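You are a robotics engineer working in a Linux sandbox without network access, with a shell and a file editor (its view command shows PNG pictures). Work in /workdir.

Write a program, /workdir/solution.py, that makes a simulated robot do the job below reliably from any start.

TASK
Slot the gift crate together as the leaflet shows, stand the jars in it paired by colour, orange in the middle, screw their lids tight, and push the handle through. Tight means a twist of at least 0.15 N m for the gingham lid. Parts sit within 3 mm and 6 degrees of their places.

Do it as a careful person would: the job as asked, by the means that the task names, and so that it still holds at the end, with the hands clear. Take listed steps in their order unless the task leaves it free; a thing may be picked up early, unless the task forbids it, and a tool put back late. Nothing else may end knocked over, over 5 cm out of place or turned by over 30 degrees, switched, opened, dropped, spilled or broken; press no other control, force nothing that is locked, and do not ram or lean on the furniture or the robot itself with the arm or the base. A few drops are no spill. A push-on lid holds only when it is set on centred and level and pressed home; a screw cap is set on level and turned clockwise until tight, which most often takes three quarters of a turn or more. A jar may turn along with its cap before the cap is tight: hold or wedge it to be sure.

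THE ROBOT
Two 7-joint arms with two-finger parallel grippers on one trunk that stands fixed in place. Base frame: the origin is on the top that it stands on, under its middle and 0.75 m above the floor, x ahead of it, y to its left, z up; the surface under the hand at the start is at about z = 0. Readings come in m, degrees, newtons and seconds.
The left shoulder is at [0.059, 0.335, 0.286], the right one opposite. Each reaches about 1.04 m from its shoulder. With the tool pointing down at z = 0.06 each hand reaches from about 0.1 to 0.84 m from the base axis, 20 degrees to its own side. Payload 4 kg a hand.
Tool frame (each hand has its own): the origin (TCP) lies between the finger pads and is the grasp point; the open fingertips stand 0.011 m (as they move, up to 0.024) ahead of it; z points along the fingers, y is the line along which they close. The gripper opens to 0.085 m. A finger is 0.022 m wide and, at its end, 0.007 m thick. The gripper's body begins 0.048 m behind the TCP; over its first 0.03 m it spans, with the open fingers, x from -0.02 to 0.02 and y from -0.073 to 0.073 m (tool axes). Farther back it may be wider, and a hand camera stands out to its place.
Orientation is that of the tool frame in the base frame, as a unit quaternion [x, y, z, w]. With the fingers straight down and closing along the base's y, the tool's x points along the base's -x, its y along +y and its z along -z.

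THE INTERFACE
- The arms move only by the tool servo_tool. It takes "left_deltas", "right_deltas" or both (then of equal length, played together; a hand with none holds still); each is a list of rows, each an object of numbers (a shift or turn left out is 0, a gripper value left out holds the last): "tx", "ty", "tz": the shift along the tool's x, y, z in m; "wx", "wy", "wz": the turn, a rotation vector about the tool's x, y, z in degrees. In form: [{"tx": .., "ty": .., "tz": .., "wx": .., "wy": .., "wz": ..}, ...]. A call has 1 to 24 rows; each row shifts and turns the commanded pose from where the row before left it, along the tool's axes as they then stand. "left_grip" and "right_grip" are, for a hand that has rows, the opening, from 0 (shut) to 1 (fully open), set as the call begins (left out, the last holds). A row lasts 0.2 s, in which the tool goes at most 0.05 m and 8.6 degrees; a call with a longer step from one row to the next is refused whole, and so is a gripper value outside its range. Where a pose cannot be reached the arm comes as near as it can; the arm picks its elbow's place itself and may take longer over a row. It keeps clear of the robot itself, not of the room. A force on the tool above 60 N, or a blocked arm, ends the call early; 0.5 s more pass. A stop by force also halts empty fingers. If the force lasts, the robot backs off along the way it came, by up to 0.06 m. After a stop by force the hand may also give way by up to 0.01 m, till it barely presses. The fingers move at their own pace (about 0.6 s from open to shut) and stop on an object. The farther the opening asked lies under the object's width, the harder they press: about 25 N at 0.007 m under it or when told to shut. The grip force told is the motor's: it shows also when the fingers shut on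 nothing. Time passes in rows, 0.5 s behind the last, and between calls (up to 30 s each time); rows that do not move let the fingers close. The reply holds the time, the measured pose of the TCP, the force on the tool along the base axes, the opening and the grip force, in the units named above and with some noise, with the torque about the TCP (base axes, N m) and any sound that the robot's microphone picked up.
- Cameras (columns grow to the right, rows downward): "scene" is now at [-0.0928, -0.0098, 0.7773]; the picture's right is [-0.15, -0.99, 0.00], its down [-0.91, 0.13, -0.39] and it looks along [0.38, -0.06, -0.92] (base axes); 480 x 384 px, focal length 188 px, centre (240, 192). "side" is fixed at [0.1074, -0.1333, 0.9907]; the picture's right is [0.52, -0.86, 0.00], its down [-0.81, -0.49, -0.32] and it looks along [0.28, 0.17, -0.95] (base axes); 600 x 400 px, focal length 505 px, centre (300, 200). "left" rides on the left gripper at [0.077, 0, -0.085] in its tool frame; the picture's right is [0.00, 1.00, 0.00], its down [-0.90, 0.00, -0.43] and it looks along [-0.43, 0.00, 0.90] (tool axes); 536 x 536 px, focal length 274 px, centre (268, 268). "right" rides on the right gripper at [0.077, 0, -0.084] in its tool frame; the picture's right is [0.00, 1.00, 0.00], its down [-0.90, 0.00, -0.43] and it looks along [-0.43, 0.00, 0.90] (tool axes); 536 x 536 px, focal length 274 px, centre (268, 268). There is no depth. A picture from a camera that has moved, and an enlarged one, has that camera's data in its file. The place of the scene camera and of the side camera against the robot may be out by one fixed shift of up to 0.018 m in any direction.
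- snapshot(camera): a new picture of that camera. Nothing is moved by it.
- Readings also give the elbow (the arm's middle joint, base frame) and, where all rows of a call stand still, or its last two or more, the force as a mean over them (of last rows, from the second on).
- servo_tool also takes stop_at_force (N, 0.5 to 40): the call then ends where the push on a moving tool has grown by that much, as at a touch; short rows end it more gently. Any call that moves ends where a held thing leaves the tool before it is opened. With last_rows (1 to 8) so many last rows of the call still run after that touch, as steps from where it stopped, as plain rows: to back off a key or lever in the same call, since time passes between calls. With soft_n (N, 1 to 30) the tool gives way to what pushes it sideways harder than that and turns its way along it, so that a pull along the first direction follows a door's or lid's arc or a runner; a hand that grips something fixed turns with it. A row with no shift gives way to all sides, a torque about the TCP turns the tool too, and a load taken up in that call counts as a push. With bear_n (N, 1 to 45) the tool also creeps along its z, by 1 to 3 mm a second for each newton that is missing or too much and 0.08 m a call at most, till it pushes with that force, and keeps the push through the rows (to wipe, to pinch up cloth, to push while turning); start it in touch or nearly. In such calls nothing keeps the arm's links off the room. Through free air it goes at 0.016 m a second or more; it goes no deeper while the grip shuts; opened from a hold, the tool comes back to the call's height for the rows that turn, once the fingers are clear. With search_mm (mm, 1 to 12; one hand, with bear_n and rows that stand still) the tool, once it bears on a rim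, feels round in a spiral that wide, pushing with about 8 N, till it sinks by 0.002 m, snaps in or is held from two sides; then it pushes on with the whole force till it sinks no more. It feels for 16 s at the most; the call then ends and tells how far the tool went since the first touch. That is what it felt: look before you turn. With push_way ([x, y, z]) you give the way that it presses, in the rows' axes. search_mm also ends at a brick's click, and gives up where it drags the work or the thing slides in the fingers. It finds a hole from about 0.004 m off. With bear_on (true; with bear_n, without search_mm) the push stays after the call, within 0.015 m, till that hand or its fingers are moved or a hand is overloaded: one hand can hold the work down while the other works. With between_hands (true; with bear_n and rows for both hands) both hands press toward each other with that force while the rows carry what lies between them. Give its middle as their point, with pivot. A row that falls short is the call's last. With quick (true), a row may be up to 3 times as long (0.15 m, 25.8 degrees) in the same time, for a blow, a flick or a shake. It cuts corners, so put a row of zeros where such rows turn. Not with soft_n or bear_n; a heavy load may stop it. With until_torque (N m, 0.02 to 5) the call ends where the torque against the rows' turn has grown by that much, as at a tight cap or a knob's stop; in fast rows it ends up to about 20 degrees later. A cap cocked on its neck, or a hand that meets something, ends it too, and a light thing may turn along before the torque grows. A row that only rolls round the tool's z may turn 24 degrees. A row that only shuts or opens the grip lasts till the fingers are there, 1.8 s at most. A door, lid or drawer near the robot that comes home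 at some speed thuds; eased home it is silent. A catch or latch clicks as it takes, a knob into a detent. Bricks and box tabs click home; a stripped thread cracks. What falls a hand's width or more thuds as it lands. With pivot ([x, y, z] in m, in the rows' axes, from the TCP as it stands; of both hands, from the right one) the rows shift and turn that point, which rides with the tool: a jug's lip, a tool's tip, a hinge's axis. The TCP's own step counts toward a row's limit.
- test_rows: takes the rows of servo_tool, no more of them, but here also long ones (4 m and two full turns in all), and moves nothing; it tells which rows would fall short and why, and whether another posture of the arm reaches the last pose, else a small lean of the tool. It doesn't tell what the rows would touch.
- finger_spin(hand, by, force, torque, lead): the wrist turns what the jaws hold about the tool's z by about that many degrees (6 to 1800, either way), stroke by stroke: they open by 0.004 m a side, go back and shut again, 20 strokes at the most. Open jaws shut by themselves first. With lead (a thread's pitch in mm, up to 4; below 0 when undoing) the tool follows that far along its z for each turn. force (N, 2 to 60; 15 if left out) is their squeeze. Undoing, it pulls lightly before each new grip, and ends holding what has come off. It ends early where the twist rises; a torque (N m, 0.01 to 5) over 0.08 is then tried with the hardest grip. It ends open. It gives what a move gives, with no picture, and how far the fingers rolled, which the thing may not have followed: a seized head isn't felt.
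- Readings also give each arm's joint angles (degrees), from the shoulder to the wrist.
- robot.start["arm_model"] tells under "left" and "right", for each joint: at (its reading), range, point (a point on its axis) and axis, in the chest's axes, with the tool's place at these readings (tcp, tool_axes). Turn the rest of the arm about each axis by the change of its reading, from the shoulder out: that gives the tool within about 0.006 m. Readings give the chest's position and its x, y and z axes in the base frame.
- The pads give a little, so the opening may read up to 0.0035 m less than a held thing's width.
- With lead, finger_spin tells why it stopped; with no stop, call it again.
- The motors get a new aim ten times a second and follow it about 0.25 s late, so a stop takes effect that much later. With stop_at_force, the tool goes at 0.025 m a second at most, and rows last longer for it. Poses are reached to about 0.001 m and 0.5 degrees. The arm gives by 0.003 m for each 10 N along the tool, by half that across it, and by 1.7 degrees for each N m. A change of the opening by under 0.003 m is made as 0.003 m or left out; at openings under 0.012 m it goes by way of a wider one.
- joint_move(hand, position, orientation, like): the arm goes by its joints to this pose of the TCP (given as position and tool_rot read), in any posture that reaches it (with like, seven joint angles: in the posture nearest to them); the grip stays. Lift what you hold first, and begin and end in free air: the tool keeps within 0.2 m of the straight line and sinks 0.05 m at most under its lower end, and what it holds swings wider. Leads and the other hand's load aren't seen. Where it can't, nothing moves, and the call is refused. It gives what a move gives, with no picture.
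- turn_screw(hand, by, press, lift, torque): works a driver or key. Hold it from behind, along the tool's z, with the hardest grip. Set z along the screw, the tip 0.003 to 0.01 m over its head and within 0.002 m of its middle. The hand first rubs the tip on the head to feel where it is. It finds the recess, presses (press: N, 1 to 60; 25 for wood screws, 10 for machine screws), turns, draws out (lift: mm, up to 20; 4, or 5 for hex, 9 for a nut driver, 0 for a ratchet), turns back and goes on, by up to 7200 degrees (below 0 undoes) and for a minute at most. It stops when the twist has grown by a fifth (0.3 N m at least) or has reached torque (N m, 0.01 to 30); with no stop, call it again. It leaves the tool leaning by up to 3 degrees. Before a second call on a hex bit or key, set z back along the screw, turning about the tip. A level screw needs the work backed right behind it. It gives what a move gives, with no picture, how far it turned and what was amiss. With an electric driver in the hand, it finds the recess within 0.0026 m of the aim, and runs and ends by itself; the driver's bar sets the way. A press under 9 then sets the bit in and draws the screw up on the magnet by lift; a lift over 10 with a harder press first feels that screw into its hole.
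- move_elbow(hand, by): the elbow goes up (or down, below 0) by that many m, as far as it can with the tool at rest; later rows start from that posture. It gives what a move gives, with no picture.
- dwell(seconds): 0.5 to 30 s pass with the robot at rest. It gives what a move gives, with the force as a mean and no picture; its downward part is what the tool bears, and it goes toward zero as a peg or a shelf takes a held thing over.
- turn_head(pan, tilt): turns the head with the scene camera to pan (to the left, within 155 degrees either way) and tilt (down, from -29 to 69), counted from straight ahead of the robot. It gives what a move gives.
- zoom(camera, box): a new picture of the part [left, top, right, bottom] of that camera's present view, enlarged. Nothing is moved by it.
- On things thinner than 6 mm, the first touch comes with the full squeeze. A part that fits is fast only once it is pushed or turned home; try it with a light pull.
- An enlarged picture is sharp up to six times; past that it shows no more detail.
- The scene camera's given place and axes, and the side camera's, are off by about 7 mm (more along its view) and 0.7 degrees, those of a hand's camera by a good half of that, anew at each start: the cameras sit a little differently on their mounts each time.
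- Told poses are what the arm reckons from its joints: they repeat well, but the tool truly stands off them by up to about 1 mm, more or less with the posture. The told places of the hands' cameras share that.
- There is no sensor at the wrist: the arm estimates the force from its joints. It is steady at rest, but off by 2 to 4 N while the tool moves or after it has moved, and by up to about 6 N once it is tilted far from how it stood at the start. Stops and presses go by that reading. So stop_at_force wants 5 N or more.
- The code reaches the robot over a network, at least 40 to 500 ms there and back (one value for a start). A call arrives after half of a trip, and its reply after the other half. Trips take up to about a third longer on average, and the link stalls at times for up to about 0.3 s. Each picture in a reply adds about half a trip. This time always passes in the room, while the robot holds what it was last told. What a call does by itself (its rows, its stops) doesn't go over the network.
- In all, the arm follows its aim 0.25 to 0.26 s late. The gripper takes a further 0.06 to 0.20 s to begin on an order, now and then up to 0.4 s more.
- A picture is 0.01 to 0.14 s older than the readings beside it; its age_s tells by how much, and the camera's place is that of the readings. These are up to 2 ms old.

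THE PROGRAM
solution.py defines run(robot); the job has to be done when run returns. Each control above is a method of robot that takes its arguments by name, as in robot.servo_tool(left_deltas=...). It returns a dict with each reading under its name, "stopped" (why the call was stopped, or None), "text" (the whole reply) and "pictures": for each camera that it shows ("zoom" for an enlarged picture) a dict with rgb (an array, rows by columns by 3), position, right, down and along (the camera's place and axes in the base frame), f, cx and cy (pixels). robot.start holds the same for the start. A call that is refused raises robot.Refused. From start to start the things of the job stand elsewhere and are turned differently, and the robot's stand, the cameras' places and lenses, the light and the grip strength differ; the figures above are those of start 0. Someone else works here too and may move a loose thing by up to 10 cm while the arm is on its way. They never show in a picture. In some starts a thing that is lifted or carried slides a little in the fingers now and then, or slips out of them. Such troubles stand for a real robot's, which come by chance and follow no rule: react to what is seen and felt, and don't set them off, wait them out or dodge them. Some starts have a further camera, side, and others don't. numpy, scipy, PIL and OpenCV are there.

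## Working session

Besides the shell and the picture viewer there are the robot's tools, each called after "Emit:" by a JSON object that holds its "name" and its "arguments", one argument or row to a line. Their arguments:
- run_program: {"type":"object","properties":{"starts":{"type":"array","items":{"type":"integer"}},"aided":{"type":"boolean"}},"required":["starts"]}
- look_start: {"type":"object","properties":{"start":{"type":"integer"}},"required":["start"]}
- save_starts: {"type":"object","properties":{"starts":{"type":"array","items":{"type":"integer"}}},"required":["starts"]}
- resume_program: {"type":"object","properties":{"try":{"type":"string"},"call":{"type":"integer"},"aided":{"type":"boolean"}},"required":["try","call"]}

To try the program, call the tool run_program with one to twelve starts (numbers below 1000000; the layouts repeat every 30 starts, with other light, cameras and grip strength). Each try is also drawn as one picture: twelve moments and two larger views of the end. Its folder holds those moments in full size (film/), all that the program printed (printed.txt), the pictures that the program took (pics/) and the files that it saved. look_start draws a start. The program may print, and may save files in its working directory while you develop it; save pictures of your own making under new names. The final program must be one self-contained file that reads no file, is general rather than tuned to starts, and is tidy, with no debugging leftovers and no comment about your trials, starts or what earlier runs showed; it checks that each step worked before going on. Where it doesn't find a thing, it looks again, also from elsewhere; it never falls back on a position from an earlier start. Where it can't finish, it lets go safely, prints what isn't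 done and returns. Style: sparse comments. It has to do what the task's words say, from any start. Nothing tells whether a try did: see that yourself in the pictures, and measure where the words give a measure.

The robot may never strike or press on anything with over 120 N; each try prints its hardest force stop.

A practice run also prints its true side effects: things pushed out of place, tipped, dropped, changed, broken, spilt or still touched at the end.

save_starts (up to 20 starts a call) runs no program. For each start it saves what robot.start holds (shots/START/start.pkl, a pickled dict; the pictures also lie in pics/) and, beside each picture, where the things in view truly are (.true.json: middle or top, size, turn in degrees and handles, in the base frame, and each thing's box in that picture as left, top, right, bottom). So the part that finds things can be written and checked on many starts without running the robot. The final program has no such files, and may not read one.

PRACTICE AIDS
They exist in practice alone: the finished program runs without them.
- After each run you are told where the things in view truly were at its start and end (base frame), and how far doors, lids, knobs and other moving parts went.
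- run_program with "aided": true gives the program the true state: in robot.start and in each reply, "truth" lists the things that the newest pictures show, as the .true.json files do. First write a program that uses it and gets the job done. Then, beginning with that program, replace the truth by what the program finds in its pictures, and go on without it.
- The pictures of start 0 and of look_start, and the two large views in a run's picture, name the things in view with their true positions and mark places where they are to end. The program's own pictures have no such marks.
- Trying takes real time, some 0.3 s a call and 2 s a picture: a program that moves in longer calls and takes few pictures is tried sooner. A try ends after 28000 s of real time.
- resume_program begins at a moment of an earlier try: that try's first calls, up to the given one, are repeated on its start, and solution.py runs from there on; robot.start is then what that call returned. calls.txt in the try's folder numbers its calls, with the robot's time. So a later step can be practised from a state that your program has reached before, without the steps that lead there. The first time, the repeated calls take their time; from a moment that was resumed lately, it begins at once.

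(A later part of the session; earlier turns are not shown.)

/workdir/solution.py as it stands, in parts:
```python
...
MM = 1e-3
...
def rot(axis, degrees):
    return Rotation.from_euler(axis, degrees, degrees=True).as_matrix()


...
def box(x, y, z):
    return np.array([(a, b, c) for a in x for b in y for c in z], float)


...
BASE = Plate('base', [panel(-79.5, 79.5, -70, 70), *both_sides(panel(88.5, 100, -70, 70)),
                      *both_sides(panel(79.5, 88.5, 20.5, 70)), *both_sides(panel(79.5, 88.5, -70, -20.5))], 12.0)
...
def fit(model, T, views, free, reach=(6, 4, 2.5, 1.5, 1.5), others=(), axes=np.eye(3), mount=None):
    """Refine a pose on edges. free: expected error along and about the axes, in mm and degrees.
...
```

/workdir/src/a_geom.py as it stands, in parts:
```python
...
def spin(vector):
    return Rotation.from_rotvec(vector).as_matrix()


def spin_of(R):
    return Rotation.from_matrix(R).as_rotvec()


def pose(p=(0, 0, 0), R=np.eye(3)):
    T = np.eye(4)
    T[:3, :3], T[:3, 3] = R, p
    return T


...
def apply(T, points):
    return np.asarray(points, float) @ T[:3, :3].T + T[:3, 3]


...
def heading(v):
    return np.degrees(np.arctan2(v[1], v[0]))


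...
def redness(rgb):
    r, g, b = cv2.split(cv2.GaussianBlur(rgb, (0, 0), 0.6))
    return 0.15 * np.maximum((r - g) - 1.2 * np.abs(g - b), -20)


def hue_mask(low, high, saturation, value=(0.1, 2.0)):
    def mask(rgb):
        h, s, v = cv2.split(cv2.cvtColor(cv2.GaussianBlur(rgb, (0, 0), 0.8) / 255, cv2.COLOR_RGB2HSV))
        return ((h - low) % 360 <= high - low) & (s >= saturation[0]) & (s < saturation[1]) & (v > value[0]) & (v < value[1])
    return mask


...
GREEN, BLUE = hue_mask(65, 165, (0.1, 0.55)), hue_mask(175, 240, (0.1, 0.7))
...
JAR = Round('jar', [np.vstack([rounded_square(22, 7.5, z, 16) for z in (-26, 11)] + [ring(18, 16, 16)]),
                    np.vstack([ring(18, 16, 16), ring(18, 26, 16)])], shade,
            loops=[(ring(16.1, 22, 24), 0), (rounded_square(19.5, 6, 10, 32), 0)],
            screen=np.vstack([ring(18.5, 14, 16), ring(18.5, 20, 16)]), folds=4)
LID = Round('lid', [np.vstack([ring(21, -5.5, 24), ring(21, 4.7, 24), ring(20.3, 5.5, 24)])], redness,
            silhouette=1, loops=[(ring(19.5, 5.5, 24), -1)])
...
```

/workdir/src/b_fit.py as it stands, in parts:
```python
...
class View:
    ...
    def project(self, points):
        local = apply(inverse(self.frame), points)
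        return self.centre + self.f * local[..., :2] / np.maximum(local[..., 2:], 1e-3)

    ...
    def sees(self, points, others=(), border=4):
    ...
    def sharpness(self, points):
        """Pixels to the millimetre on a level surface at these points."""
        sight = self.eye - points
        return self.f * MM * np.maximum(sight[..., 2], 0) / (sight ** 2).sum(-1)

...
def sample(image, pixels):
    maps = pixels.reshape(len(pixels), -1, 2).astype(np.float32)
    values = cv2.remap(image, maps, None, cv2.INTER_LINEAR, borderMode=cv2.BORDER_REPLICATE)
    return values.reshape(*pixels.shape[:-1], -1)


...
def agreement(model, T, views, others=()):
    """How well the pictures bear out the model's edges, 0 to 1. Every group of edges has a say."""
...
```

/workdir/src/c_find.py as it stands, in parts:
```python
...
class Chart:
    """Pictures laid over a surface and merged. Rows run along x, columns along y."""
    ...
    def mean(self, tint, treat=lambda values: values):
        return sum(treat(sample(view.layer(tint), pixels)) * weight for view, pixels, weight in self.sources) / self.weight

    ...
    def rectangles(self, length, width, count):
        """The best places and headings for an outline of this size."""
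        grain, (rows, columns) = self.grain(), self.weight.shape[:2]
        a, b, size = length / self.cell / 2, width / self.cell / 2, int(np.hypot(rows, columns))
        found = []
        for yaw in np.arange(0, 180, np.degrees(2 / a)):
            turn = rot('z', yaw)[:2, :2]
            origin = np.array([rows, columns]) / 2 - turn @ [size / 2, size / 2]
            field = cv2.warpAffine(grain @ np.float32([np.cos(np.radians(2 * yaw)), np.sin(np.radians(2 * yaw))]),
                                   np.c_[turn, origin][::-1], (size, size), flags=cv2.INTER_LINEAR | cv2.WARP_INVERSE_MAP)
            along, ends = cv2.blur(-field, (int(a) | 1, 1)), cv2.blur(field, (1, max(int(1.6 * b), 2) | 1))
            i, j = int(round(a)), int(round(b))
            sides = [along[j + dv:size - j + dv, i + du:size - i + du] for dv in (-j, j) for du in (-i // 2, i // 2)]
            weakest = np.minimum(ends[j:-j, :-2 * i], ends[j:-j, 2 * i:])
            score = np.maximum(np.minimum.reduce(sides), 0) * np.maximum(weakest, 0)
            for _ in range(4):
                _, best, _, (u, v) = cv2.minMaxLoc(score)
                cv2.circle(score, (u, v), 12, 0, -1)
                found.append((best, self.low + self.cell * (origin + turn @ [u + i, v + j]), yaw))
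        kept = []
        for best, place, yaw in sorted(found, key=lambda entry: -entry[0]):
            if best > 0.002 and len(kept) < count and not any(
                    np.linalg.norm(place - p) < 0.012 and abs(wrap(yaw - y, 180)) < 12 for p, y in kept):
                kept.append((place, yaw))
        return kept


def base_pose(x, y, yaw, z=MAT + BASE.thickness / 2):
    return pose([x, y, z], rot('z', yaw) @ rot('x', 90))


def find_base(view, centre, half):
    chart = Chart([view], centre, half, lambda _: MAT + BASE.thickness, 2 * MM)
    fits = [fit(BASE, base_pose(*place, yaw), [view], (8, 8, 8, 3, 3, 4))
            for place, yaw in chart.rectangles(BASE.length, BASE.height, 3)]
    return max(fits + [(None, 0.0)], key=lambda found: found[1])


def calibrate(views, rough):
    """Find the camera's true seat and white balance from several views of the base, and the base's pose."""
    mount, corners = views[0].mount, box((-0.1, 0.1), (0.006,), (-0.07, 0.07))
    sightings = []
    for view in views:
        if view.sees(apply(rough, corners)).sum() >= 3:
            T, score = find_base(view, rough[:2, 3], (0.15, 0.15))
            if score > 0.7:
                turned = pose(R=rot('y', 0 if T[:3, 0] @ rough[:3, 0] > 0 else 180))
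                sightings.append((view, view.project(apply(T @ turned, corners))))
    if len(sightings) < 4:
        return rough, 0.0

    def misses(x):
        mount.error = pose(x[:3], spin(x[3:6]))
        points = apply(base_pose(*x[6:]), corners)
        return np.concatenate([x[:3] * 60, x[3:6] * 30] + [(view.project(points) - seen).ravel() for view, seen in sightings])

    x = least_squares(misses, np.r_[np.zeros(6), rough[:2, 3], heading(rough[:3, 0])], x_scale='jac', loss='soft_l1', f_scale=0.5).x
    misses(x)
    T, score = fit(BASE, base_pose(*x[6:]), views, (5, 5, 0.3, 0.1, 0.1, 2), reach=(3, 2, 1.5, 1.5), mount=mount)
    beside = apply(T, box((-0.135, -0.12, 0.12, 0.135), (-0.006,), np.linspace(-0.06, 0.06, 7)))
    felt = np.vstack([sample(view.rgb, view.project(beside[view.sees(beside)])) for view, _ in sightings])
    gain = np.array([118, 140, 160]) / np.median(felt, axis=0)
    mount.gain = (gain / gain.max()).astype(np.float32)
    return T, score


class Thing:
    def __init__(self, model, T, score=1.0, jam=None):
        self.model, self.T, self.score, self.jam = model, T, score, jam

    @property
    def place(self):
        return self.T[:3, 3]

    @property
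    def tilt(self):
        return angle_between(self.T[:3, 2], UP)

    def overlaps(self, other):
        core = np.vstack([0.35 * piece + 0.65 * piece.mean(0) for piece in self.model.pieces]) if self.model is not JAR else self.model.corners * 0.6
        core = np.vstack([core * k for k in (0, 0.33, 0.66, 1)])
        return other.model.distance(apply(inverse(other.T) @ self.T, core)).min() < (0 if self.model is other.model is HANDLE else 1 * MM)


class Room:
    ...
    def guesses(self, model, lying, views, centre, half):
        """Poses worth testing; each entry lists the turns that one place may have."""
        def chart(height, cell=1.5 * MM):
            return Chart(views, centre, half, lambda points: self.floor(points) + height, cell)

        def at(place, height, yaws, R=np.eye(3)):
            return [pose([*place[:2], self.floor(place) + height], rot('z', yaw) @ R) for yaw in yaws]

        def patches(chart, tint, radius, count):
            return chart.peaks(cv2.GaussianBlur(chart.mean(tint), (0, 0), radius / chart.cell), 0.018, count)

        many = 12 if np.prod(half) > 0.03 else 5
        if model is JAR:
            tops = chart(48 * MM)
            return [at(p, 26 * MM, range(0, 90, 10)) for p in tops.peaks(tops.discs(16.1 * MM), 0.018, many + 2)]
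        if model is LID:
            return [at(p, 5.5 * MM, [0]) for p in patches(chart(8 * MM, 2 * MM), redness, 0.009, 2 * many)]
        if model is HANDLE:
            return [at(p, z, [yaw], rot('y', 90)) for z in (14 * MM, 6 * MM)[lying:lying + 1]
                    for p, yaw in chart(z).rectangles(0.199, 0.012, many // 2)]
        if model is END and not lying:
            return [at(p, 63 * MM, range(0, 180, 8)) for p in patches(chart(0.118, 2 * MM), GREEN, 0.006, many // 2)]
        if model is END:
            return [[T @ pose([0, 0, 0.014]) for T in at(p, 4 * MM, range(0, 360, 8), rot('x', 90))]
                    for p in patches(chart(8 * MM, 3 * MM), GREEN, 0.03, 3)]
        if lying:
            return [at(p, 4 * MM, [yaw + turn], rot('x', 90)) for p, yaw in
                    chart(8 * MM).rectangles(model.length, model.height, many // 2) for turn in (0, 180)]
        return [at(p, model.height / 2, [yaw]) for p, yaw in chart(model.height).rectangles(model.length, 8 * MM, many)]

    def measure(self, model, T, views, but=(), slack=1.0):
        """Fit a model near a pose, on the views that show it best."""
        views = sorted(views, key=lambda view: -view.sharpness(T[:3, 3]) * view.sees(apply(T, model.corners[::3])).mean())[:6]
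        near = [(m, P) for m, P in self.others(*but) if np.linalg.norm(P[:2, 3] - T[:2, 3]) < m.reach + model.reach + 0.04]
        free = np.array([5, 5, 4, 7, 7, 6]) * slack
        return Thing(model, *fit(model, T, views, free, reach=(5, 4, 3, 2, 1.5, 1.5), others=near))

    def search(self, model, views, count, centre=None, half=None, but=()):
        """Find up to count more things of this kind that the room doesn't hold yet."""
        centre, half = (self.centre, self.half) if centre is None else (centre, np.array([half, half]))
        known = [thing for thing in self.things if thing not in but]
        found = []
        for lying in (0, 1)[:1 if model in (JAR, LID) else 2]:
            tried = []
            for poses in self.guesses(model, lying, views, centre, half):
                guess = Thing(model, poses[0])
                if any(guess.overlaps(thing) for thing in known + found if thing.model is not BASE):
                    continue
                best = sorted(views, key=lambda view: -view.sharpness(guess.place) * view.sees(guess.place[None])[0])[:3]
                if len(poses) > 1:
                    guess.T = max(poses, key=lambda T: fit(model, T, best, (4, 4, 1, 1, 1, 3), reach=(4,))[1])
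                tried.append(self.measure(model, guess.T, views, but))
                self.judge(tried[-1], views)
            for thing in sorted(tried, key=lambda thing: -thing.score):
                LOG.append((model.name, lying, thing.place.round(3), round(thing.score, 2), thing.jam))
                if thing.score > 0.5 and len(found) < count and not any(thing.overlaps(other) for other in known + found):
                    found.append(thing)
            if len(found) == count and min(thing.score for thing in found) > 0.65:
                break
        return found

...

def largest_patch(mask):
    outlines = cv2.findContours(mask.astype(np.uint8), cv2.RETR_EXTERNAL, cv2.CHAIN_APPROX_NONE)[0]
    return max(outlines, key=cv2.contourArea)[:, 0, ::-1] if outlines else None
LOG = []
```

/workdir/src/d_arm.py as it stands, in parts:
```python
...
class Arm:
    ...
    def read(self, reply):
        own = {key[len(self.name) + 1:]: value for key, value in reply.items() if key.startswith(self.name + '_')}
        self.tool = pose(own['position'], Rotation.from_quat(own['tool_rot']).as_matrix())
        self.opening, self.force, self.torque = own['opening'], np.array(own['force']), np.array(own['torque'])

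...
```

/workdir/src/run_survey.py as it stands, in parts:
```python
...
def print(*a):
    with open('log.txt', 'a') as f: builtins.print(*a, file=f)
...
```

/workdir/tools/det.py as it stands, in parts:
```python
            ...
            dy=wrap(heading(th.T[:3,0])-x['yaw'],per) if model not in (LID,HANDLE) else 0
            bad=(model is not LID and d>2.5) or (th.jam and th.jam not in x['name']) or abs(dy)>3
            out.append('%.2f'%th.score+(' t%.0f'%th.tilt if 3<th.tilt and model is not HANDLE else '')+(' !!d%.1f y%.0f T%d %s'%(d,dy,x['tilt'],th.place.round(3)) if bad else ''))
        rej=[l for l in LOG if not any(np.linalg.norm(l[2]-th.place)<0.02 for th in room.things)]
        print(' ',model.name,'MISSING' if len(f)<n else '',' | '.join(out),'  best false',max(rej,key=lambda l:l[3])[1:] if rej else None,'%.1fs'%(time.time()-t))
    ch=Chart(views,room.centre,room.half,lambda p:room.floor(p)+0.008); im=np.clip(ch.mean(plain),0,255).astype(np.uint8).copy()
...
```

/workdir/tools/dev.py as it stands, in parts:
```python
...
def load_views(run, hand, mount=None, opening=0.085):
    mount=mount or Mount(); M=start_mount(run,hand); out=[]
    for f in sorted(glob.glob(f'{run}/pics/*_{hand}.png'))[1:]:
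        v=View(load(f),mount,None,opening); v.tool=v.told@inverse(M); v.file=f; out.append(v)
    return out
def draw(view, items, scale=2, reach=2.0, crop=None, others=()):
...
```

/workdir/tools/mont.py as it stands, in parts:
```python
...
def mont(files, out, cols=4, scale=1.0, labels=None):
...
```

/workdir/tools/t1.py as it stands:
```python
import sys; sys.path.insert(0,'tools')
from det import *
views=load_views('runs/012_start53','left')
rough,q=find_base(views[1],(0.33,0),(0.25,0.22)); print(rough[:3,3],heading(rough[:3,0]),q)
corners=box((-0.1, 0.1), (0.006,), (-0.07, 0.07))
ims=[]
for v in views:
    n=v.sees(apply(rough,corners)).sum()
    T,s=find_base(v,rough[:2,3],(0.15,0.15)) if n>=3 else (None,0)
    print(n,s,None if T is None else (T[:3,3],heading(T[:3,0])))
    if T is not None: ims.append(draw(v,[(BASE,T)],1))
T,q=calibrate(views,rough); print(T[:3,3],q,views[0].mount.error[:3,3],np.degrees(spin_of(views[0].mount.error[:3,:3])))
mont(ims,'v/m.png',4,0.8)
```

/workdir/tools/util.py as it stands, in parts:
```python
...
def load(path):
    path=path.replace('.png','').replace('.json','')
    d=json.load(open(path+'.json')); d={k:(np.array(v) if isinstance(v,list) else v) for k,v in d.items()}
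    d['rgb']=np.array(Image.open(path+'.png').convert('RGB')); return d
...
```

View /workdir/v/m.png

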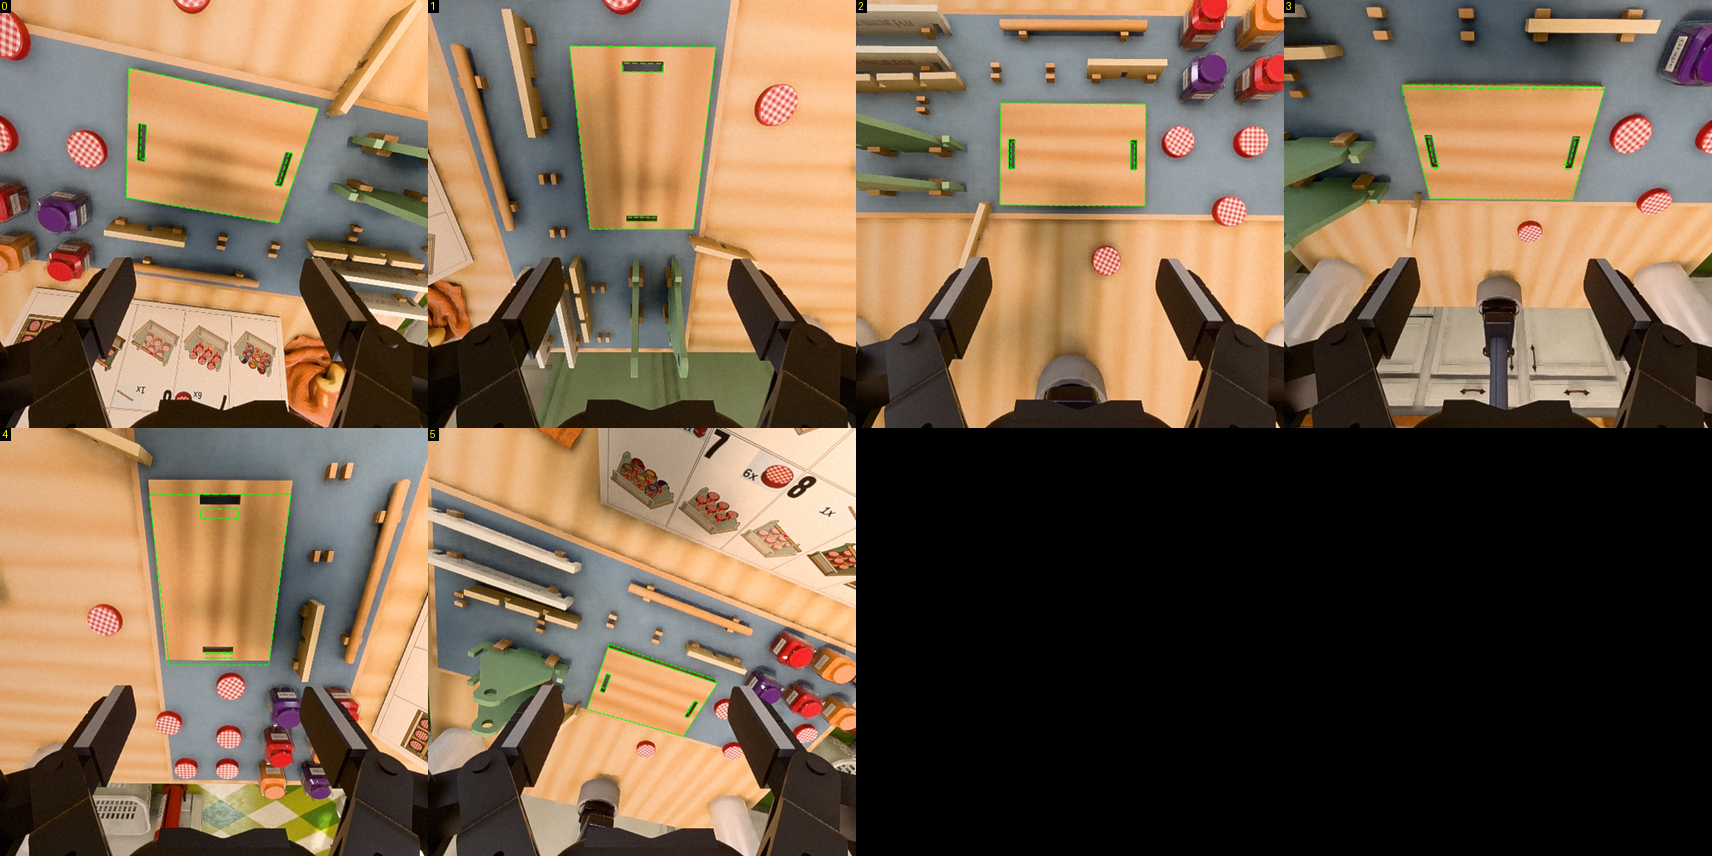

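```bash
cd /workdir && python3 - <<'EOF'
import re
p='src/c_find.py'; s=open(p).read()
old=s[s.index('def find_base('):s.index('class Thing:')]
new='''def find_base(view, centre, half):
    chart = Chart([view], centre, half, lambda _: MAT + BASE.thickness, 2 * MM)
    fits = [fit(BASE, base_pose(*place, yaw), [view], (8, 8, 8, 3, 3, 4), reach=(first, 6, 4, 2.5, 1.5, 1.5))
            for place, yaw in chart.rectangles(BASE.length, BASE.height, 3) for first in (6, 14)]
    return max(fits + [(None, 0.0)], key=lambda found: found[1])


def calibrate(views, rough):
    """Find the camera's true seat and white balance from several views of the base, and the base's pose."""
    mount, corners = views[0].mount, box((-0.1, 0.1), (0.006,), (-0.07, 0.07))
    views = [view for view in views if view.sees(apply(rough, corners)).sum() >= 3]

    def misses(x):
        mount.error = pose(x[:3], spin(x[3:6]))
        points = apply(base_pose(*x[6:]), corners)
        return np.concatenate([x[:3] * 60, x[3:6] * 30] + [(view.project(points) - seen).ravel() for view, seen in sightings])

    x = np.r_[np.zeros(6), rough[:2, 3], heading(rough[:3, 0])]
    for least in (0.7, 0.8):
        sightings = []
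        for view in views:
            T, score = find_base(view, rough[:2, 3], (0.15, 0.15))
            if score > least:
                turned = pose(R=rot('y', 0 if T[:3, 0] @ rough[:3, 0] > 0 else 180))
                sightings.append((view, view.project(apply(T @ turned, corners))))
        if len(sightings) < 4:
            return rough, 0.0
        x = least_squares(misses, x, x_scale='jac', loss='soft_l1', f_scale=0.5).x
        misses(x)
    T, score = fit(BASE, base_pose(*x[6:]), views, (5, 5, 0.3, 0.1, 0.1, 2), reach=(3, 2, 1.5, 1.5), mount=mount)
    beside = apply(T, box((-0.135, -0.12, 0.12, 0.135), (-0.006,), np.linspace(-0.06, 0.06, 7)))
    felt = np.vstack([sample(view.rgb, view.project(beside[view.sees(beside)])) for view in views])
    gain = np.array([118, 140, 160]) / np.median(felt, axis=0)
    mount.gain = (gain / gain.max()).astype(np.float32)
    return T, score


'''
s=s.replace(old,new)
s=s.replace("cv2.GaussianBlur(chart.mean(tint), (0, 0), radius / chart.cell)","cv2.GaussianBlur(np.maximum(chart.mean(tint), 0), (0, 0), radius / chart.cell)")
open(p,'w').write(s)
EOF
python3 tools/t1.py; (python3 tools/det.py runs/012_start{30,31,37,42,43} > v/a.txt 2>&1 & python3 tools/det.py runs/012_start{44,45,49,53,57} > v/b.txt 2>&1; wait; grep -v '^tray' v/a.txt v/b.txt -h | cut -c1-230)
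```

```text
[ 0.3397 -0.0037  0.0229] 89.44230239431616 0.8988320645810398
4 0.964375450098663 (array([0.3393, 0.0007, 0.0227]), np.float64(89.41938121074429))
4 0.8988549557216213 (array([ 0.3397, -0.0037,  0.0229]), np.float64(89.44213187266915))
4 0.964725497867145 (array([ 0.3391, -0.0041,  0.0226]), np.float64(89.40223203726497))
4 0.7460933184093905 (array([ 0.3454, -0.0046,  0.0215]), np.float64(88.70121151813996))
4 0.9451287807071302 (array([0.3451, 0.0001, 0.0229]), np.float64(89.45687898653067))
4 0.8750557001377525 (array([ 0.3452, -0.0009,  0.0228]), np.float64(89.34686894652765))
2 0 None
2 0 None
2 0 None
2 0 None
[ 0.3424 -0.0016  0.0151] 0.837946121946535 [-0.0026 -0.0019  0.0074] [-0.1125  0.1621 -0.6343]
== 30
left [340.3  -0.5  15. ] 0.93 [0.9102 0.9274 1.    ] right [339.7  -1.   15.6] 0.95 [0.8658 0.9171 1.    ] 
  end  0.86 | 0.80   best false (0, array([ 0.264, -0.43 ,  0.062]), np.float64(0.04), None) 2.3s
  side  0.84 | 0.83   best false (0, array([0.485, 0.267, 0.028]), np.float64(0.39), None) 2.1s
  handle  0.89   best false (0, array([ 0.317, -0.   ,  0.02 ]), np.float64(0.63), None) 1.7s
  long divider  0.84 t97   best false (1, array([0.667, 0.28 , 0.004]), np.float64(0.39), None) 3.8s
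  short divider  0.82 | 0.79 t91   best false (0, array([0.299, 0.239, 0.021]), np.float64(0.44), None) 3.2s
  jar  0.78 t4 | 0.75 | 0.75 | 0.75 | 0.73 t3 | 0.72 !!d0.7 y-4 T0 [ 0.436 -0.25   0.035]   best false (0, array([0.684, 0.301, 0.027]), np.float64(0.45), 'apricot') 3.0s
  lid  0.71 t4 | 0.71 | 0.68 t4 | 0.64 | 0.62 | 0.58   best false (0, array([ 0.088, -0.321,  0.007]), np.float64(0.02), None) 1.8s
== 31
left [340.1   0.4  14.9] 0.96 [0.8107 0.8917 1.    ] right [341.    0.6  15.5] 0.96 [0.8949 0.9192 1.    ] 
  end  0.90 | 0.86   best false (0, array([0.324, 0.226, 0.071]), np.float64(0.23), None) 2.4s
  side  0.90 | 0.84   best false (0, array([0.484, 0.268, 0.028]), np.float64(0.39), None) 2.0s
  handle  0.83   best false (0, array([0.371, 0.   , 0.018]), np.float64(0.64), None) 1.5s
  long divider  0.92   best false (0, array([0.668, 0.259, 0.018]), np.float64(0.47), None) 1.6s
  short divider  0.88 | 0.86   best false (0, array([0.669, 0.287, 0.013]), np.float64(0.47), None) 1.3s
  jar  0.77 | 0.76 | 0.76 | 0.75 | 0.74 | 0.62 t6 !!d7.6 y-13 T14 [ 0.575 -0.339  0.026]   best false (0, array([ 0.374, -0.324,  0.035]), np.float64(0.22), 'cherry') 2.8s
  lid MISSING 0.74 t4 | 0.68 t6 | 0.67 | 0.65 t5 | 0.64 t5   best false (0, array([ 0.362, -0.163,  0.011]), np.float64(0.15), None) 2.1s
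== 37
left [340.6  -0.4  14.9] 0.93 [0.7963 0.8864 1.    ] right [339.1   0.2  15.7] 0.89 [0.7425 0.8521 1.    ] 
  end  0.87 | 0.81   best false (0, array([0.323, 0.223, 0.072]), np.float64(0.18), None) 2.2s
  side  0.80 | 0.74   best false (0, array([0.485, 0.267, 0.028]), np.float64(0.44), None) 1.9s
  handle  0.68 !!d2.5 y0 T90 [0.514 0.001 0.025]   best false (0, array([ 0.371, -0.001,  0.019]), np.float64(0.61), None) 1.5s
  long divider  0.83   best false (0, array([0.65 , 0.259, 0.016]), np.float64(0.28), None) 1.7s
  short divider  0.76 | 0.65   best false (0, array([0.65 , 0.268, 0.018]), np.float64(0.51), None) 2.5s
  jar  0.76 t10 !!d2.7 y5 T14 [ 0.578 -0.329  0.028] | 0.72 | 0.70 | 0.68 | 0.65 !!d2.2 y3 T0 [ 0.512 -0.161  0.033] | 0.65 !!d1.3 y-3 T0 [ 0.513 -0.249  0.034]   best false (0, array([ 0.307, -0.324,  0.035]), np.float64(0.08), '
  lid MISSING    best false (0, array([ 0.365, -0.321,  0.016]), np.float64(0.21), None) 1.8s
== 42
left [340.    0.4  15. ] 0.94 [0.785  0.8956 1.    ] right [339.2  -0.2  15.5] 0.94 [0.8444 0.9241 1.    ] 
  end  0.90 | 0.87   best false (0, array([0.322, 0.226, 0.069]), np.float64(0.23), None) 2.4s
  side  0.91 | 0.91   best false (0, array([0.483, 0.268, 0.027]), np.float64(0.42), None) 2.0s
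  handle  0.86   best false (0, array([0.37 , 0.   , 0.018]), np.float64(0.85), None) 1.6s
  long divider  0.92   best false (0, array([0.454, 0.042, 0.025]), np.float64(0.46), None) 1.7s
  short divider  0.80 | 0.51 t8 !!d272.6 y-6 T0 [0.647 0.263 0.018]   best false (1, array([ 0.567, -0.074,  0.005]), np.float64(0.82), None) 2.8s
  jar  0.83 | 0.79 | 0.78 | 0.75 !!d1.2 y-3 T0 [ 0.438 -0.184  0.034] | 0.74 | 0.72   best false (0, array([ 0.371, -0.323,  0.033]), np.float64(0.12), 'cherry') 3.0s
  lid MISSING 0.68 | 0.68 | 0.64 t7   best false (0, array([ 0.175, -0.185,  0.007]), np.float64(0.13), None) 1.8s
== 43
left [340.3   1.2  15.3] 0.92 [0.8728 0.9237 1.    ] right [341.9   0.8  14.9] 0.93 [0.8154 0.8932 1.    ] 
  end  0.84 | 0.77   best false (0, array([0.323, 0.225, 0.072]), np.float64(0.21), None) 2.4s
  side  0.78 | 0.74   best false (0, array([0.492, 0.266, 0.028]), np.float64(0.38), None) 2.1s
  handle  0.65   best false (0, array([0.37 , 0.001, 0.018]), np.float64(0.87), None) 2.9s
  long divider  0.79   best false (0, array([ 0.538, -0.288,  0.025]), np.float64(0.35), None) 1.8s
  short divider  0.71 t94 | 0.64 t90   best false (0, array([0.647, 0.261, 0.018]), np.float64(0.47), None) 3.1s
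  jar  0.86 !!d3.2 y1 T0 [ 0.617 -0.339  0.029] | 0.73 | 0.71 t4 | 0.69 !!d2.2 y6 T0 [ 0.439 -0.33   0.035] | 0.65 !!d3.0 y2 T0 [ 0.534 -0.183  0.035] | 0.64 t4 !!d2.6 y0 T0 [ 0.515 -0.252  0.034]   best false (0, array([ 0.375, -
  lid MISSING 0.65 t9   best false (0, array([ 0.36 , -0.248,  0.014]), np.float64(0.17), None) 1.8s
== 44
left [240.2  -0.5  14.9] 0.93 [0.7993 0.8939 1.    ] right [240.4  -0.9  15.2] 0.95 [0.8029 0.8961 1.    ] 
  end MISSING 0.89   best false (0, array([0.214, 0.218, 0.072]), np.float64(0.25), None) 4.1s
  side  0.91 | 0.90   best false (0, array([0.334, 0.265, 0.028]), np.float64(0.4), None) 2.1s
  handle  0.90   best false (0, array([ 0.261, -0.   ,  0.019]), np.float64(0.61), None) 1.6s
  long divider  0.90   best false (0, array([0.355, 0.06 , 0.024]), np.float64(0.34), None) 1.9s
  short divider  0.93 | 0.91   best false (0, array([0.548, 0.261, 0.018]), np.float64(0.52), None) 1.5s
  jar  0.81 | 0.80 | 0.79 | 0.79 | 0.72 !!d1.6 y5 T0 [ 0.337 -0.331  0.034] | 0.72 !!d1.8 y5 T0 [ 0.413 -0.251  0.034]   best false (0, array([0.582, 0.303, 0.027]), np.float64(0.42), 'apricot') 2.8s
  lid MISSING    best false (0, array([ 0.266, -0.322,  0.016]), np.float64(0.17), None) 1.7s
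== 45
left [340.2   0.3  15.1] 0.96 [0.7874 0.8942 1.    ] right [340.5   1.1  14.8] 0.92 [0.7408 0.8741 1.    ] 
  end  0.91 | 0.85   best false (0, array([0.329, 0.23 , 0.072]), np.float64(0.19), None) 2.3s
  side  0.90 | 0.86   best false (0, array([0.493, 0.265, 0.029]), np.float64(0.39), None) 2.0s
  handle  0.80   best false (0, array([0.37 , 0.001, 0.018]), np.float64(0.83), None) 1.5s
  long divider  0.92   best false (0, array([ 0.455, -0.041,  0.024]), np.float64(0.5), None) 1.6s
  short divider  0.83 | 0.69 !!d3.6 y-2 T7 [0.222 0.167 0.017]   best false (0, array([0.669, 0.288, 0.014]), np.float64(0.44), None) 1.3s
  jar  0.84 | 0.78 | 0.77 | 0.73 !!d1.9 y-4 T0 [ 0.438 -0.249  0.034] | 0.70 !!d0.9 y6 T0 [ 0.438 -0.329  0.035] | 0.70 !!d2.2 y5 T0 [ 0.534 -0.265  0.035]   best false (0, array([ 0.372, -0.322,  0.036]), np.float64(0.11), 'cherr
  lid MISSING 0.70 | 0.57 t9 | 0.55 t7   best false (0, array([ 0.363, -0.157,  0.014]), np.float64(0.15), None) 1.6s
== 49
left [340.9  -0.   14.9] 0.94 [0.8226 0.9161 1.    ] right [340.8  -0.5  15. ] 0.93 [0.8816 0.9372 1.    ] 
  end  0.90 | 0.85   best false (0, array([0.325, 0.224, 0.07 ]), np.float64(0.24), None) 2.1s
  side  0.87 | 0.86   best false (0, array([0.485, 0.268, 0.028]), np.float64(0.39), None) 1.8s
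  handle  0.90   best false (0, array([ 0.371, -0.   ,  0.018]), np.float64(0.89), None) 1.4s
  long divider  0.91   best false (0, array([ 0.544, -0.285,  0.023]), np.float64(0.32), None) 1.5s
  short divider  0.92 | 0.78 t76   best false (0, array([0.649, 0.266, 0.012]), np.float64(0.4), None) 2.8s
  jar  0.83 | 0.80 | 0.80 | 0.76 | 0.75 | 0.70 !!d1.4 y6 T0 [ 0.438 -0.33   0.034]   best false (0, array([0.688, 0.261, 0.026]), np.float64(0.47), 'apricot') 2.7s
  lid MISSING 0.74 | 0.73 t3 | 0.73   best false (0, array([ 0.36 , -0.158,  0.017]), np.float64(0.19), None) 1.8s
== 53
left [342.4  -1.6  15.1] 0.84 [0.785  0.8919 1.    ] right [339.6  -0.1  15.6] 0.96 [0.7804 0.8867 1.    ] 
  end  0.83 !!d2.7 y-0 T0 [0.35  0.219 0.072] | 0.70 !!d2.7 y-0 T0 [0.294 0.219 0.072]   best false (0, array([0.326, 0.224, 0.072]), np.float64(0.23), None) 2.4s
  side  0.76 !!d3.0 y0 T0 [0.466 0.269 0.029] | 0.72 !!d3.7 y0 T0 [0.518 0.269 0.03 ]   best false (0, array([0.444, 0.266, 0.029]), np.float64(0.3), None) 2.1s
  handle MISSING    best false (0, array([ 0.517, -0.   ,  0.02 ]), np.float64(0.49), None) 3.1s
  long divider  0.80 !!d3.1 y-0 T0 [0.437 0.231 0.025]   best false (0, array([0.436, 0.279, 0.025]), np.float64(0.35), None) 1.5s
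  short divider  0.69 t5 !!d3.2 y0 T7 [0.226 0.133 0.019] | 0.60   best false (0, array([0.672, 0.288, 0.014]), np.float64(0.45), None) 2.8s
  jar  0.78 | 0.75 | 0.74 | 0.66 !!d0.5 y-5 T0 [ 0.437 -0.33   0.035] | 0.65 | 0.64 !!d0.3 y-6 T0 [ 0.513 -0.25   0.035]   best false (0, array([0.687, 0.305, 0.028]), np.float64(0.54), 'apricot') 3.1s
  lid MISSING 0.72 t4 | 0.69 t5   best false (0, array([ 0.197, -0.05 ,  0.007]), np.float64(0.24), None) 1.8s
== 57
left [338.9  -0.7  15.5] 0.92 [0.762  0.8521 1.    ] right [340.6  -1.7  15.4] 0.95 [0.8177 0.8911 1.    ] 
  end  0.81 | 0.81   best false (0, array([0.323, 0.223, 0.072]), np.float64(0.27), None) 2.4s
  side  0.83 | 0.78 !!d2.8 y-0 T0 [0.514 0.268 0.027]   best false (0, array([0.484, 0.266, 0.029]), np.float64(0.42), None) 2.0s
  handle  0.72   best false (0, array([ 0.37 , -0.002,  0.018]), np.float64(0.8), None) 1.6s
  long divider  0.88   best false (0, array([ 0.541, -0.309,  0.023]), np.float64(0.37), None) 1.7s
  short divider  0.75 t5 | 0.75   best false (0, array([0.647, 0.259, 0.016]), np.float64(0.5), None) 1.6s
  jar  0.84 | 0.79 !!d2.2 y-4 T0 [ 0.437 -0.252  0.035] | 0.73 | 0.70 !!d3.4 y-0 T0 [ 0.436 -0.333  0.035] | 0.68 !!d2.4 y3 T0 [ 0.532 -0.25   0.035] | 0.67 !!d3.2 y-2 T0 [ 0.512 -0.173  0.034]   best false (0, array([0.681, 0.301
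  lid MISSING 0.73   best false (0, array([ 0.356, -0.083,  0.014]), np.float64(0.17), None) 1.9s
```

```bash
cd /workdir && cat > tools/t1.py <<'EOF'
import sys; sys.path.insert(0,'tools')
from det import *
views=load_views('runs/012_start53','left')
rough,q=find_base(views[1],(0.33,0),(0.25,0.22))
T,q=calibrate(views[:3]+views[4:],rough); print(T[:3,3],q,views[0].mount.error[:3,3],np.degrees(spin_of(views[0].mount.error[:3,:3])))
print([round(agreement(BASE,T,[v]),2) for v in views[:6]])
print([json.load(open(v.file.replace('png','json'))).get('age_s') for v in views[:6]])
mont([draw(views[k],[(BASE,T)],3,crop=900) for k in (3,5)],'v/m.png',2,0.8)
EOF
python3 tools/t1.py; cat runs/012_start53/log.txt | head -8
```

```text
[ 0.3424 -0.0017  0.015 ] 0.8232863674731713 [-0.0026 -0.0017  0.0076] [-0.0551  0.1889 -0.6961]
[np.float64(0.84), np.float64(0.93), np.float64(0.44), np.float64(0.9), np.float64(0.9), np.float64(0.87)]
[0.038, 0.035, 0.033, 0.047, 0.047, 0.044]
left [ 0.3671  0.0047  0.2024 10.      0.      0.    ] 46.99012544356651 None [-0.9158  0.2996  0.0798]
left [ 0.3401  0.0275  0.2024 90.      0.      0.    ] 127.56831869700522 None [-0.5797  0.5799 -0.0202]
left [  0.2258   0.0001   0.2222 180.      25.       0.    ] 56.482106835115445 None [-0.6205  0.652  -0.4871]
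left [  0.3647   0.0001   0.2124 180.     -15.       0.    ] 72.38666476629476 None [-0.6689  0.8067 -0.0912]
left [  0.3399  -0.0275   0.2024 270.       0.       0.    ] -22.227549290315096 None [-0.4203  0.1201 -0.1202]
left [  0.5143   0.0745   0.2614 200.       0.       0.    ] 70.22036989442583 None [-0.2048  0.4406 -0.0261]
left [  0.4419   0.2502   0.2549 180.      10.       0.    ] 107.50564177281561 None [0.4404 0.7384 0.1167]
left [  0.3244   0.2702   0.262  180.      -5.       0.    ] 106.27001879730787 None [0.2258 0.5384 0.4382]
```

View /workdir/v/m.png

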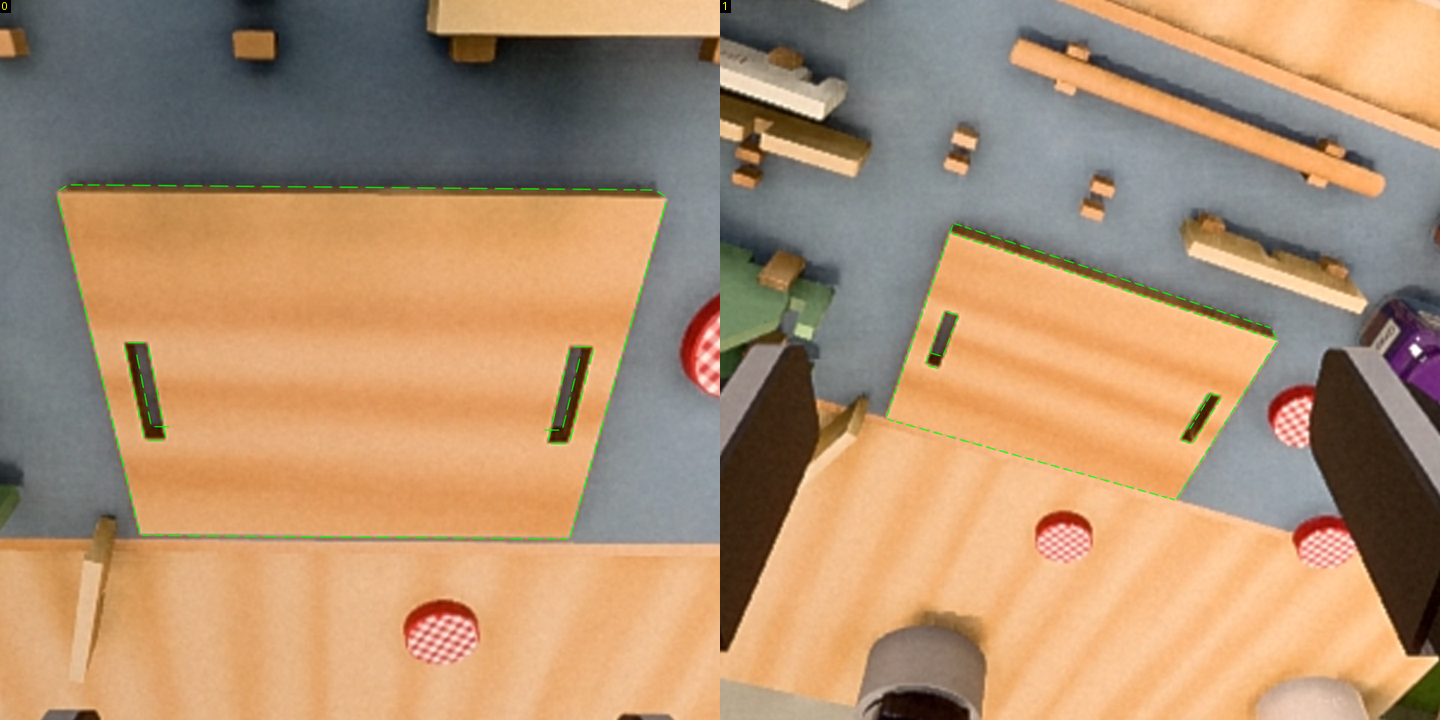

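```bash
cd /workdir && python3 - <<'EOF'
p='src/c_find.py'; s=open(p).read()
s=s.replace("""            return [at(p, 5.5 * MM, [0]) for p in patches(chart(8 * MM, 2 * MM), redness, 0.009, 2 * many)]""",
"""            return [at(p, 5.5 * MM, [0]) for p in patches(chart(8 * MM, 2 * MM), reddish, 0.011, 2 * many)]""")
s=s.replace("cv2.GaussianBlur(np.maximum(chart.mean(tint), 0), (0, 0), radius / chart.cell)","cv2.GaussianBlur(chart.mean(tint), (0, 0), radius / chart.cell)")
s=s.replace("""        views = sorted(views, key=lambda view: -view.sharpness(T[:3, 3]) * view.sees(apply(T, model.corners[::3])).mean())[:6]
""","""        views = best_views(views, apply(T, model.corners[::3]), 4)
""")
s=s.replace("""                best = sorted(views, key=lambda view: -view.sharpness(guess.place) * view.sees(guess.place[None])[0])[:3]
                if len(poses) > 1:
""","""                if len(poses) > 1:
                    best = best_views(views, apply(guess.T, model.corners[::3]), 3)
""")
s=s.replace('''def largest_patch(mask):''','''def best_views(views, points, count):
    """The views of one camera that show these points best."""
    merit = {view: view.sharpness(points.mean(0)) * view.sees(points).mean() for view in views}
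    ranked = sorted(views, key=merit.get, reverse=True)
    return max(([view for view in ranked if view.mount is mount][:count] for mount in {view.mount for view in views}),
               key=lambda chosen: sum(merit[view] for view in chosen))


def largest_patch(mask):''')
s=s.replace("""            if len(found) == count and min(thing.score for thing in found) > 0.65:
                break
        return found""","""            if len(found) == count and min(thing.score for thing in found) > 0.7:
                break
        return found""")
s=s.replace("""        found = []
        for lying in (0, 1)[:1 if model in (JAR, LID) else 2]:
            tried = []
""","""        found, tried = [], []
        for lying in (0, 1)[:1 if model in (JAR, LID) else 2]:
""")
s=s.replace("""for thing in known + found if thing.model is not BASE):""","""for thing in known if thing.model is not BASE):""")
s=s.replace("""            for thing in sorted(tried, key=lambda thing: -thing.score):
""","""            found = []
            for thing in sorted(tried, key=lambda thing: -thing.score):
""")
s=s.replace("""for p in patches(chart(0.118, 2 * MM), GREEN, 0.006, many // 2)]""","""for z in (0.118, 0.09)
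                    for p in patches(chart(z, 2 * MM), GREEN, 0.006, many // 2)]""")
open(p,'w').write(s)
p='src/a_geom.py'; s=open(p).read()
s=s.replace('''def hue_mask(''','''def reddish(rgb):
    return cv2.morphologyEx(np.clip(redness(rgb), 0, 1), cv2.MORPH_CLOSE, np.ones((5, 5)))


def hue_mask(''')
open(p,'w').write(s)
p='tools/det.py'; s=open(p).read()
s=s.replace("d>2.5","d>4").replace("abs(dy)>3","abs(dy)>7").replace("max(rej,key=lambda l:l[3])[1:]","(lambda l:'%s %.2f'%(l[2],l[3]))(max(rej,key=lambda l:l[3]))").replace("rej=[l for l in LOG if not any(np.linalg.norm(l[2]-th.place)<0.02 for th in room.things)]","rej=[l for l in LOG if not any(Thing(model,l[5]).overlaps(th) for th in room.things)]")
open(p,'w').write(s)
p='src/c_find.py'; s=open(p).read()
s=s.replace("round(thing.score, 2), thing.jam))","round(thing.score, 2), thing.jam, thing.T))")
open(p,'w').write(s)
EOF
cat > tools/det10.sh <<'EOF'
python3 tools/det.py runs/012_start{30,31,37,42,43} > v/a.txt 2>&1 & python3 tools/det.py runs/012_start{44,45,49,53,57} > v/b.txt 2>&1; wait; grep -v '^tray\|^left' v/a.txt v/b.txt -h | cut -c1-200
EOF
bash tools/det10.sh
```

```text
== 30
  end  0.87 | 0.87   best false [ 0.264 -0.449  0.063] 0.11 4.8s
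  side  0.89 | 0.84   best false [ 0.539 -0.287  0.025] 0.30 1.9s
  handle  0.91   best false [ 0.36  -0.106  0.025] 0.37 1.2s
  long divider  0.53 t86 !!d6.2 y-0 T99 [0.223 0.283 0.003]   best false [ 0.538 -0.306  0.021] 0.36 2.6s
  short divider  0.90 | 0.82 t91   best false [ 0.539 -0.318  0.021] 0.42 2.0s
  jar  0.81 t4 | 0.73 | 0.73 t5 | 0.72 | 0.71 t4 | 0.69   best false [0.684 0.301 0.027] 0.45 2.5s
  lid  0.79 | 0.75 | 0.73 | 0.72 | 0.65 | 0.61   best false [0.646 0.457 0.003] 0.04 1.3s
== 31
  end  0.91 | 0.90   best false [0.58  0.416 0.061] 0.20 3.9s
  side  0.92 | 0.90   best false [ 0.445 -0.369  0.026] 0.26 1.6s
  handle  0.93   best false [0.408 0.275 0.018] 0.34 1.3s
  long divider  0.95   best false [0.668 0.259 0.017] 0.47 1.3s
  short divider  0.93 | 0.93   best false [0.669 0.287 0.012] 0.49 1.0s
  jar  0.84 t13 | 0.78 | 0.75 | 0.74 | 0.71 | 0.70   best false [ 0.373 -0.323  0.035] 0.20 2.5s
  lid  0.85 | 0.83 | 0.72 | 0.71 | 0.68 | 0.68   best false [0.689 0.325 0.006] 0.03 1.3s
== 37
  end  0.88 | 0.88   best false [ 0.265 -0.457  0.064] 0.08 4.2s
  side  0.90 | 0.86   best false [ 0.541 -0.267  0.027] 0.39 1.5s
  handle  0.91   best false None 1.4s
  long divider  0.92   best false [ 0.444 -0.059  0.022] 0.28 1.5s
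  short divider  0.92 | 0.91   best false [0.65  0.266 0.018] 0.47 1.2s
  jar  0.76 t10 | 0.73 | 0.72 | 0.71 | 0.71 | 0.70   best false [ 0.307 -0.324  0.034] 0.08 2.5s
  lid MISSING 0.83 | 0.81 | 0.73 | 0.71 | 0.65 t5   best false [ 0.243 -0.195  0.01 ] 0.38 1.3s
== 42
  end  0.90 | 0.90   best false [ 0.27  -0.457  0.061] 0.07 4.1s
  side  0.91 | 0.90   best false [ 0.538 -0.287  0.026] 0.32 1.6s
  handle  0.92   best false None 1.3s
  long divider  0.92   best false [0.455 0.043 0.024] 0.57 1.4s
  short divider  0.91 | 0.86 t90   best false [0.646 0.263 0.019] 0.49 2.3s
  jar  0.80 | 0.77 | 0.75 | 0.72 | 0.70 | 0.67   best false [ 0.372 -0.323  0.034] 0.11 2.5s
  lid  0.87 | 0.82 | 0.79 | 0.73 | 0.70 | 0.70   best false [0.687 0.324 0.006] 0.04 1.3s
== 43
  end  0.87 | 0.85   best false [0.323 0.225 0.072] 0.20 3.9s
  side  0.88 | 0.88   best false [ 0.543 -0.292  0.027] 0.30 1.5s
  handle  0.84   best false None 1.1s
  long divider  0.92   best false [ 0.538 -0.288  0.025] 0.36 1.3s
  short divider  0.79 t84 | 0.74 t91   best false [0.647 0.262 0.018] 0.43 2.2s
  jar  0.86 | 0.79 | 0.78 | 0.76 | 0.72 | 0.70   best false [ 0.376 -0.316  0.036] 0.24 2.5s
  lid  0.93 | 0.87 | 0.87 | 0.84 | 0.75 | 0.69 t19   best false [0.677 0.32  0.006] 0.04 1.3s
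== 44
  end MISSING 0.89   best false [0.192 0.225 0.072] 0.37 6.5s
  side  0.92 | 0.91   best false [ 0.44  -0.287  0.026] 0.32 1.8s
  handle  0.91   best false [0.307 0.276 0.027] 0.23 1.3s
  long divider  0.91   best false [ 0.352 -0.063  0.024] 0.35 1.4s
  short divider  0.93 | 0.92   best false [0.547 0.262 0.019] 0.48 1.1s
  jar  0.82 | 0.76 | 0.76 | 0.75 | 0.75 t6 | 0.70   best false [0.582 0.303 0.027] 0.42 2.6s
  lid  0.84 | 0.84 | 0.81 t3 | 0.80 | 0.79 | 0.79   best false [0.588 0.322 0.006] 0.04 1.4s
== 45
  end  0.90 | 0.88   best false [ 0.27  -0.448  0.062] 0.09 4.0s
  side  0.92 | 0.91   best false [0.363 0.372 0.026] 0.26 1.6s
  handle  0.88   best false [0.259 0.269 0.015] 0.51 1.2s
  long divider  0.93   best false [ 0.455 -0.041  0.024] 0.55 1.3s
  short divider  0.90 | 0.67 !!d4.1 y-2 T7 [0.221 0.167 0.017]   best false [0.668 0.288 0.014] 0.42 2.2s
  jar  0.80 | 0.74 | 0.73 | 0.72 t3 | 0.69 | 0.67   best false [ 0.371 -0.323  0.033] 0.14 2.4s
  lid  0.85 | 0.77 | 0.75 | 0.74 | 0.72 t4 | 0.69   best false [0.689 0.323 0.006] 0.03 1.3s
== 49
  end  0.89 | 0.88   best false [0.216 0.318 0.062] 0.11 4.2s
  side  0.88 | 0.87   best false [ 0.542 -0.265  0.026] 0.31 1.7s
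  handle  0.92   best false [0.407 0.276 0.02 ] 0.25 1.4s
  long divider  0.90   best false [ 0.544 -0.285  0.023] 0.34 1.4s
  short divider  0.93 | 0.82 t76   best false [0.656 0.262 0.018] 0.43 2.4s
  jar  0.80 | 0.80 | 0.77 | 0.74 | 0.70 | 0.68   best false [0.688 0.259 0.025] 0.50 2.5s
  lid  0.87 | 0.85 | 0.82 | 0.82 | 0.75 | 0.65   best false [0.687 0.322 0.004] 0.03 1.3s
== 53
  end  0.82 | 0.79   best false [0.583 0.419 0.062] 0.24 4.2s
  side  0.83 | 0.83   best false [ 0.54  -0.285  0.027] 0.28 1.5s
  handle  0.82   best false [ 0.261 -0.302  0.02 ] 0.38 1.2s
  long divider  0.86   best false [ 0.458 -0.056  0.024] 0.34 1.2s
  short divider  0.91 t7 | 0.90   best false [0.656 0.277 0.016] 0.42 1.0s
  jar  0.80 | 0.77 | 0.76 | 0.76 | 0.74 t4 | 0.69   best false [0.688 0.307 0.026] 0.50 2.4s
  lid  0.87 | 0.87 | 0.83 | 0.80 | 0.78 | 0.75   best false [0.691 0.324 0.005] 0.03 1.3s
== 57
  end  0.87 | 0.87   best false [0.323 0.224 0.072] 0.28 3.9s
  side  0.88 | 0.87   best false [ 0.441 -0.371  0.023] 0.28 1.5s
  handle  0.93   best false None 1.1s
  long divider  0.90   best false [ 0.542 -0.308  0.025] 0.37 1.2s
  short divider  0.87 | 0.65 t3   best false [0.648 0.259 0.016] 0.47 2.0s
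  jar  0.84 | 0.79 | 0.77 | 0.77 | 0.77 | 0.71   best false [0.681 0.301 0.029] 0.53 2.3s
  lid  0.88 | 0.86 | 0.83 | 0.82 t3 | 0.76 | 0.71 t3   best false [0.683 0.319 0.005] 0.04 1.3s
```

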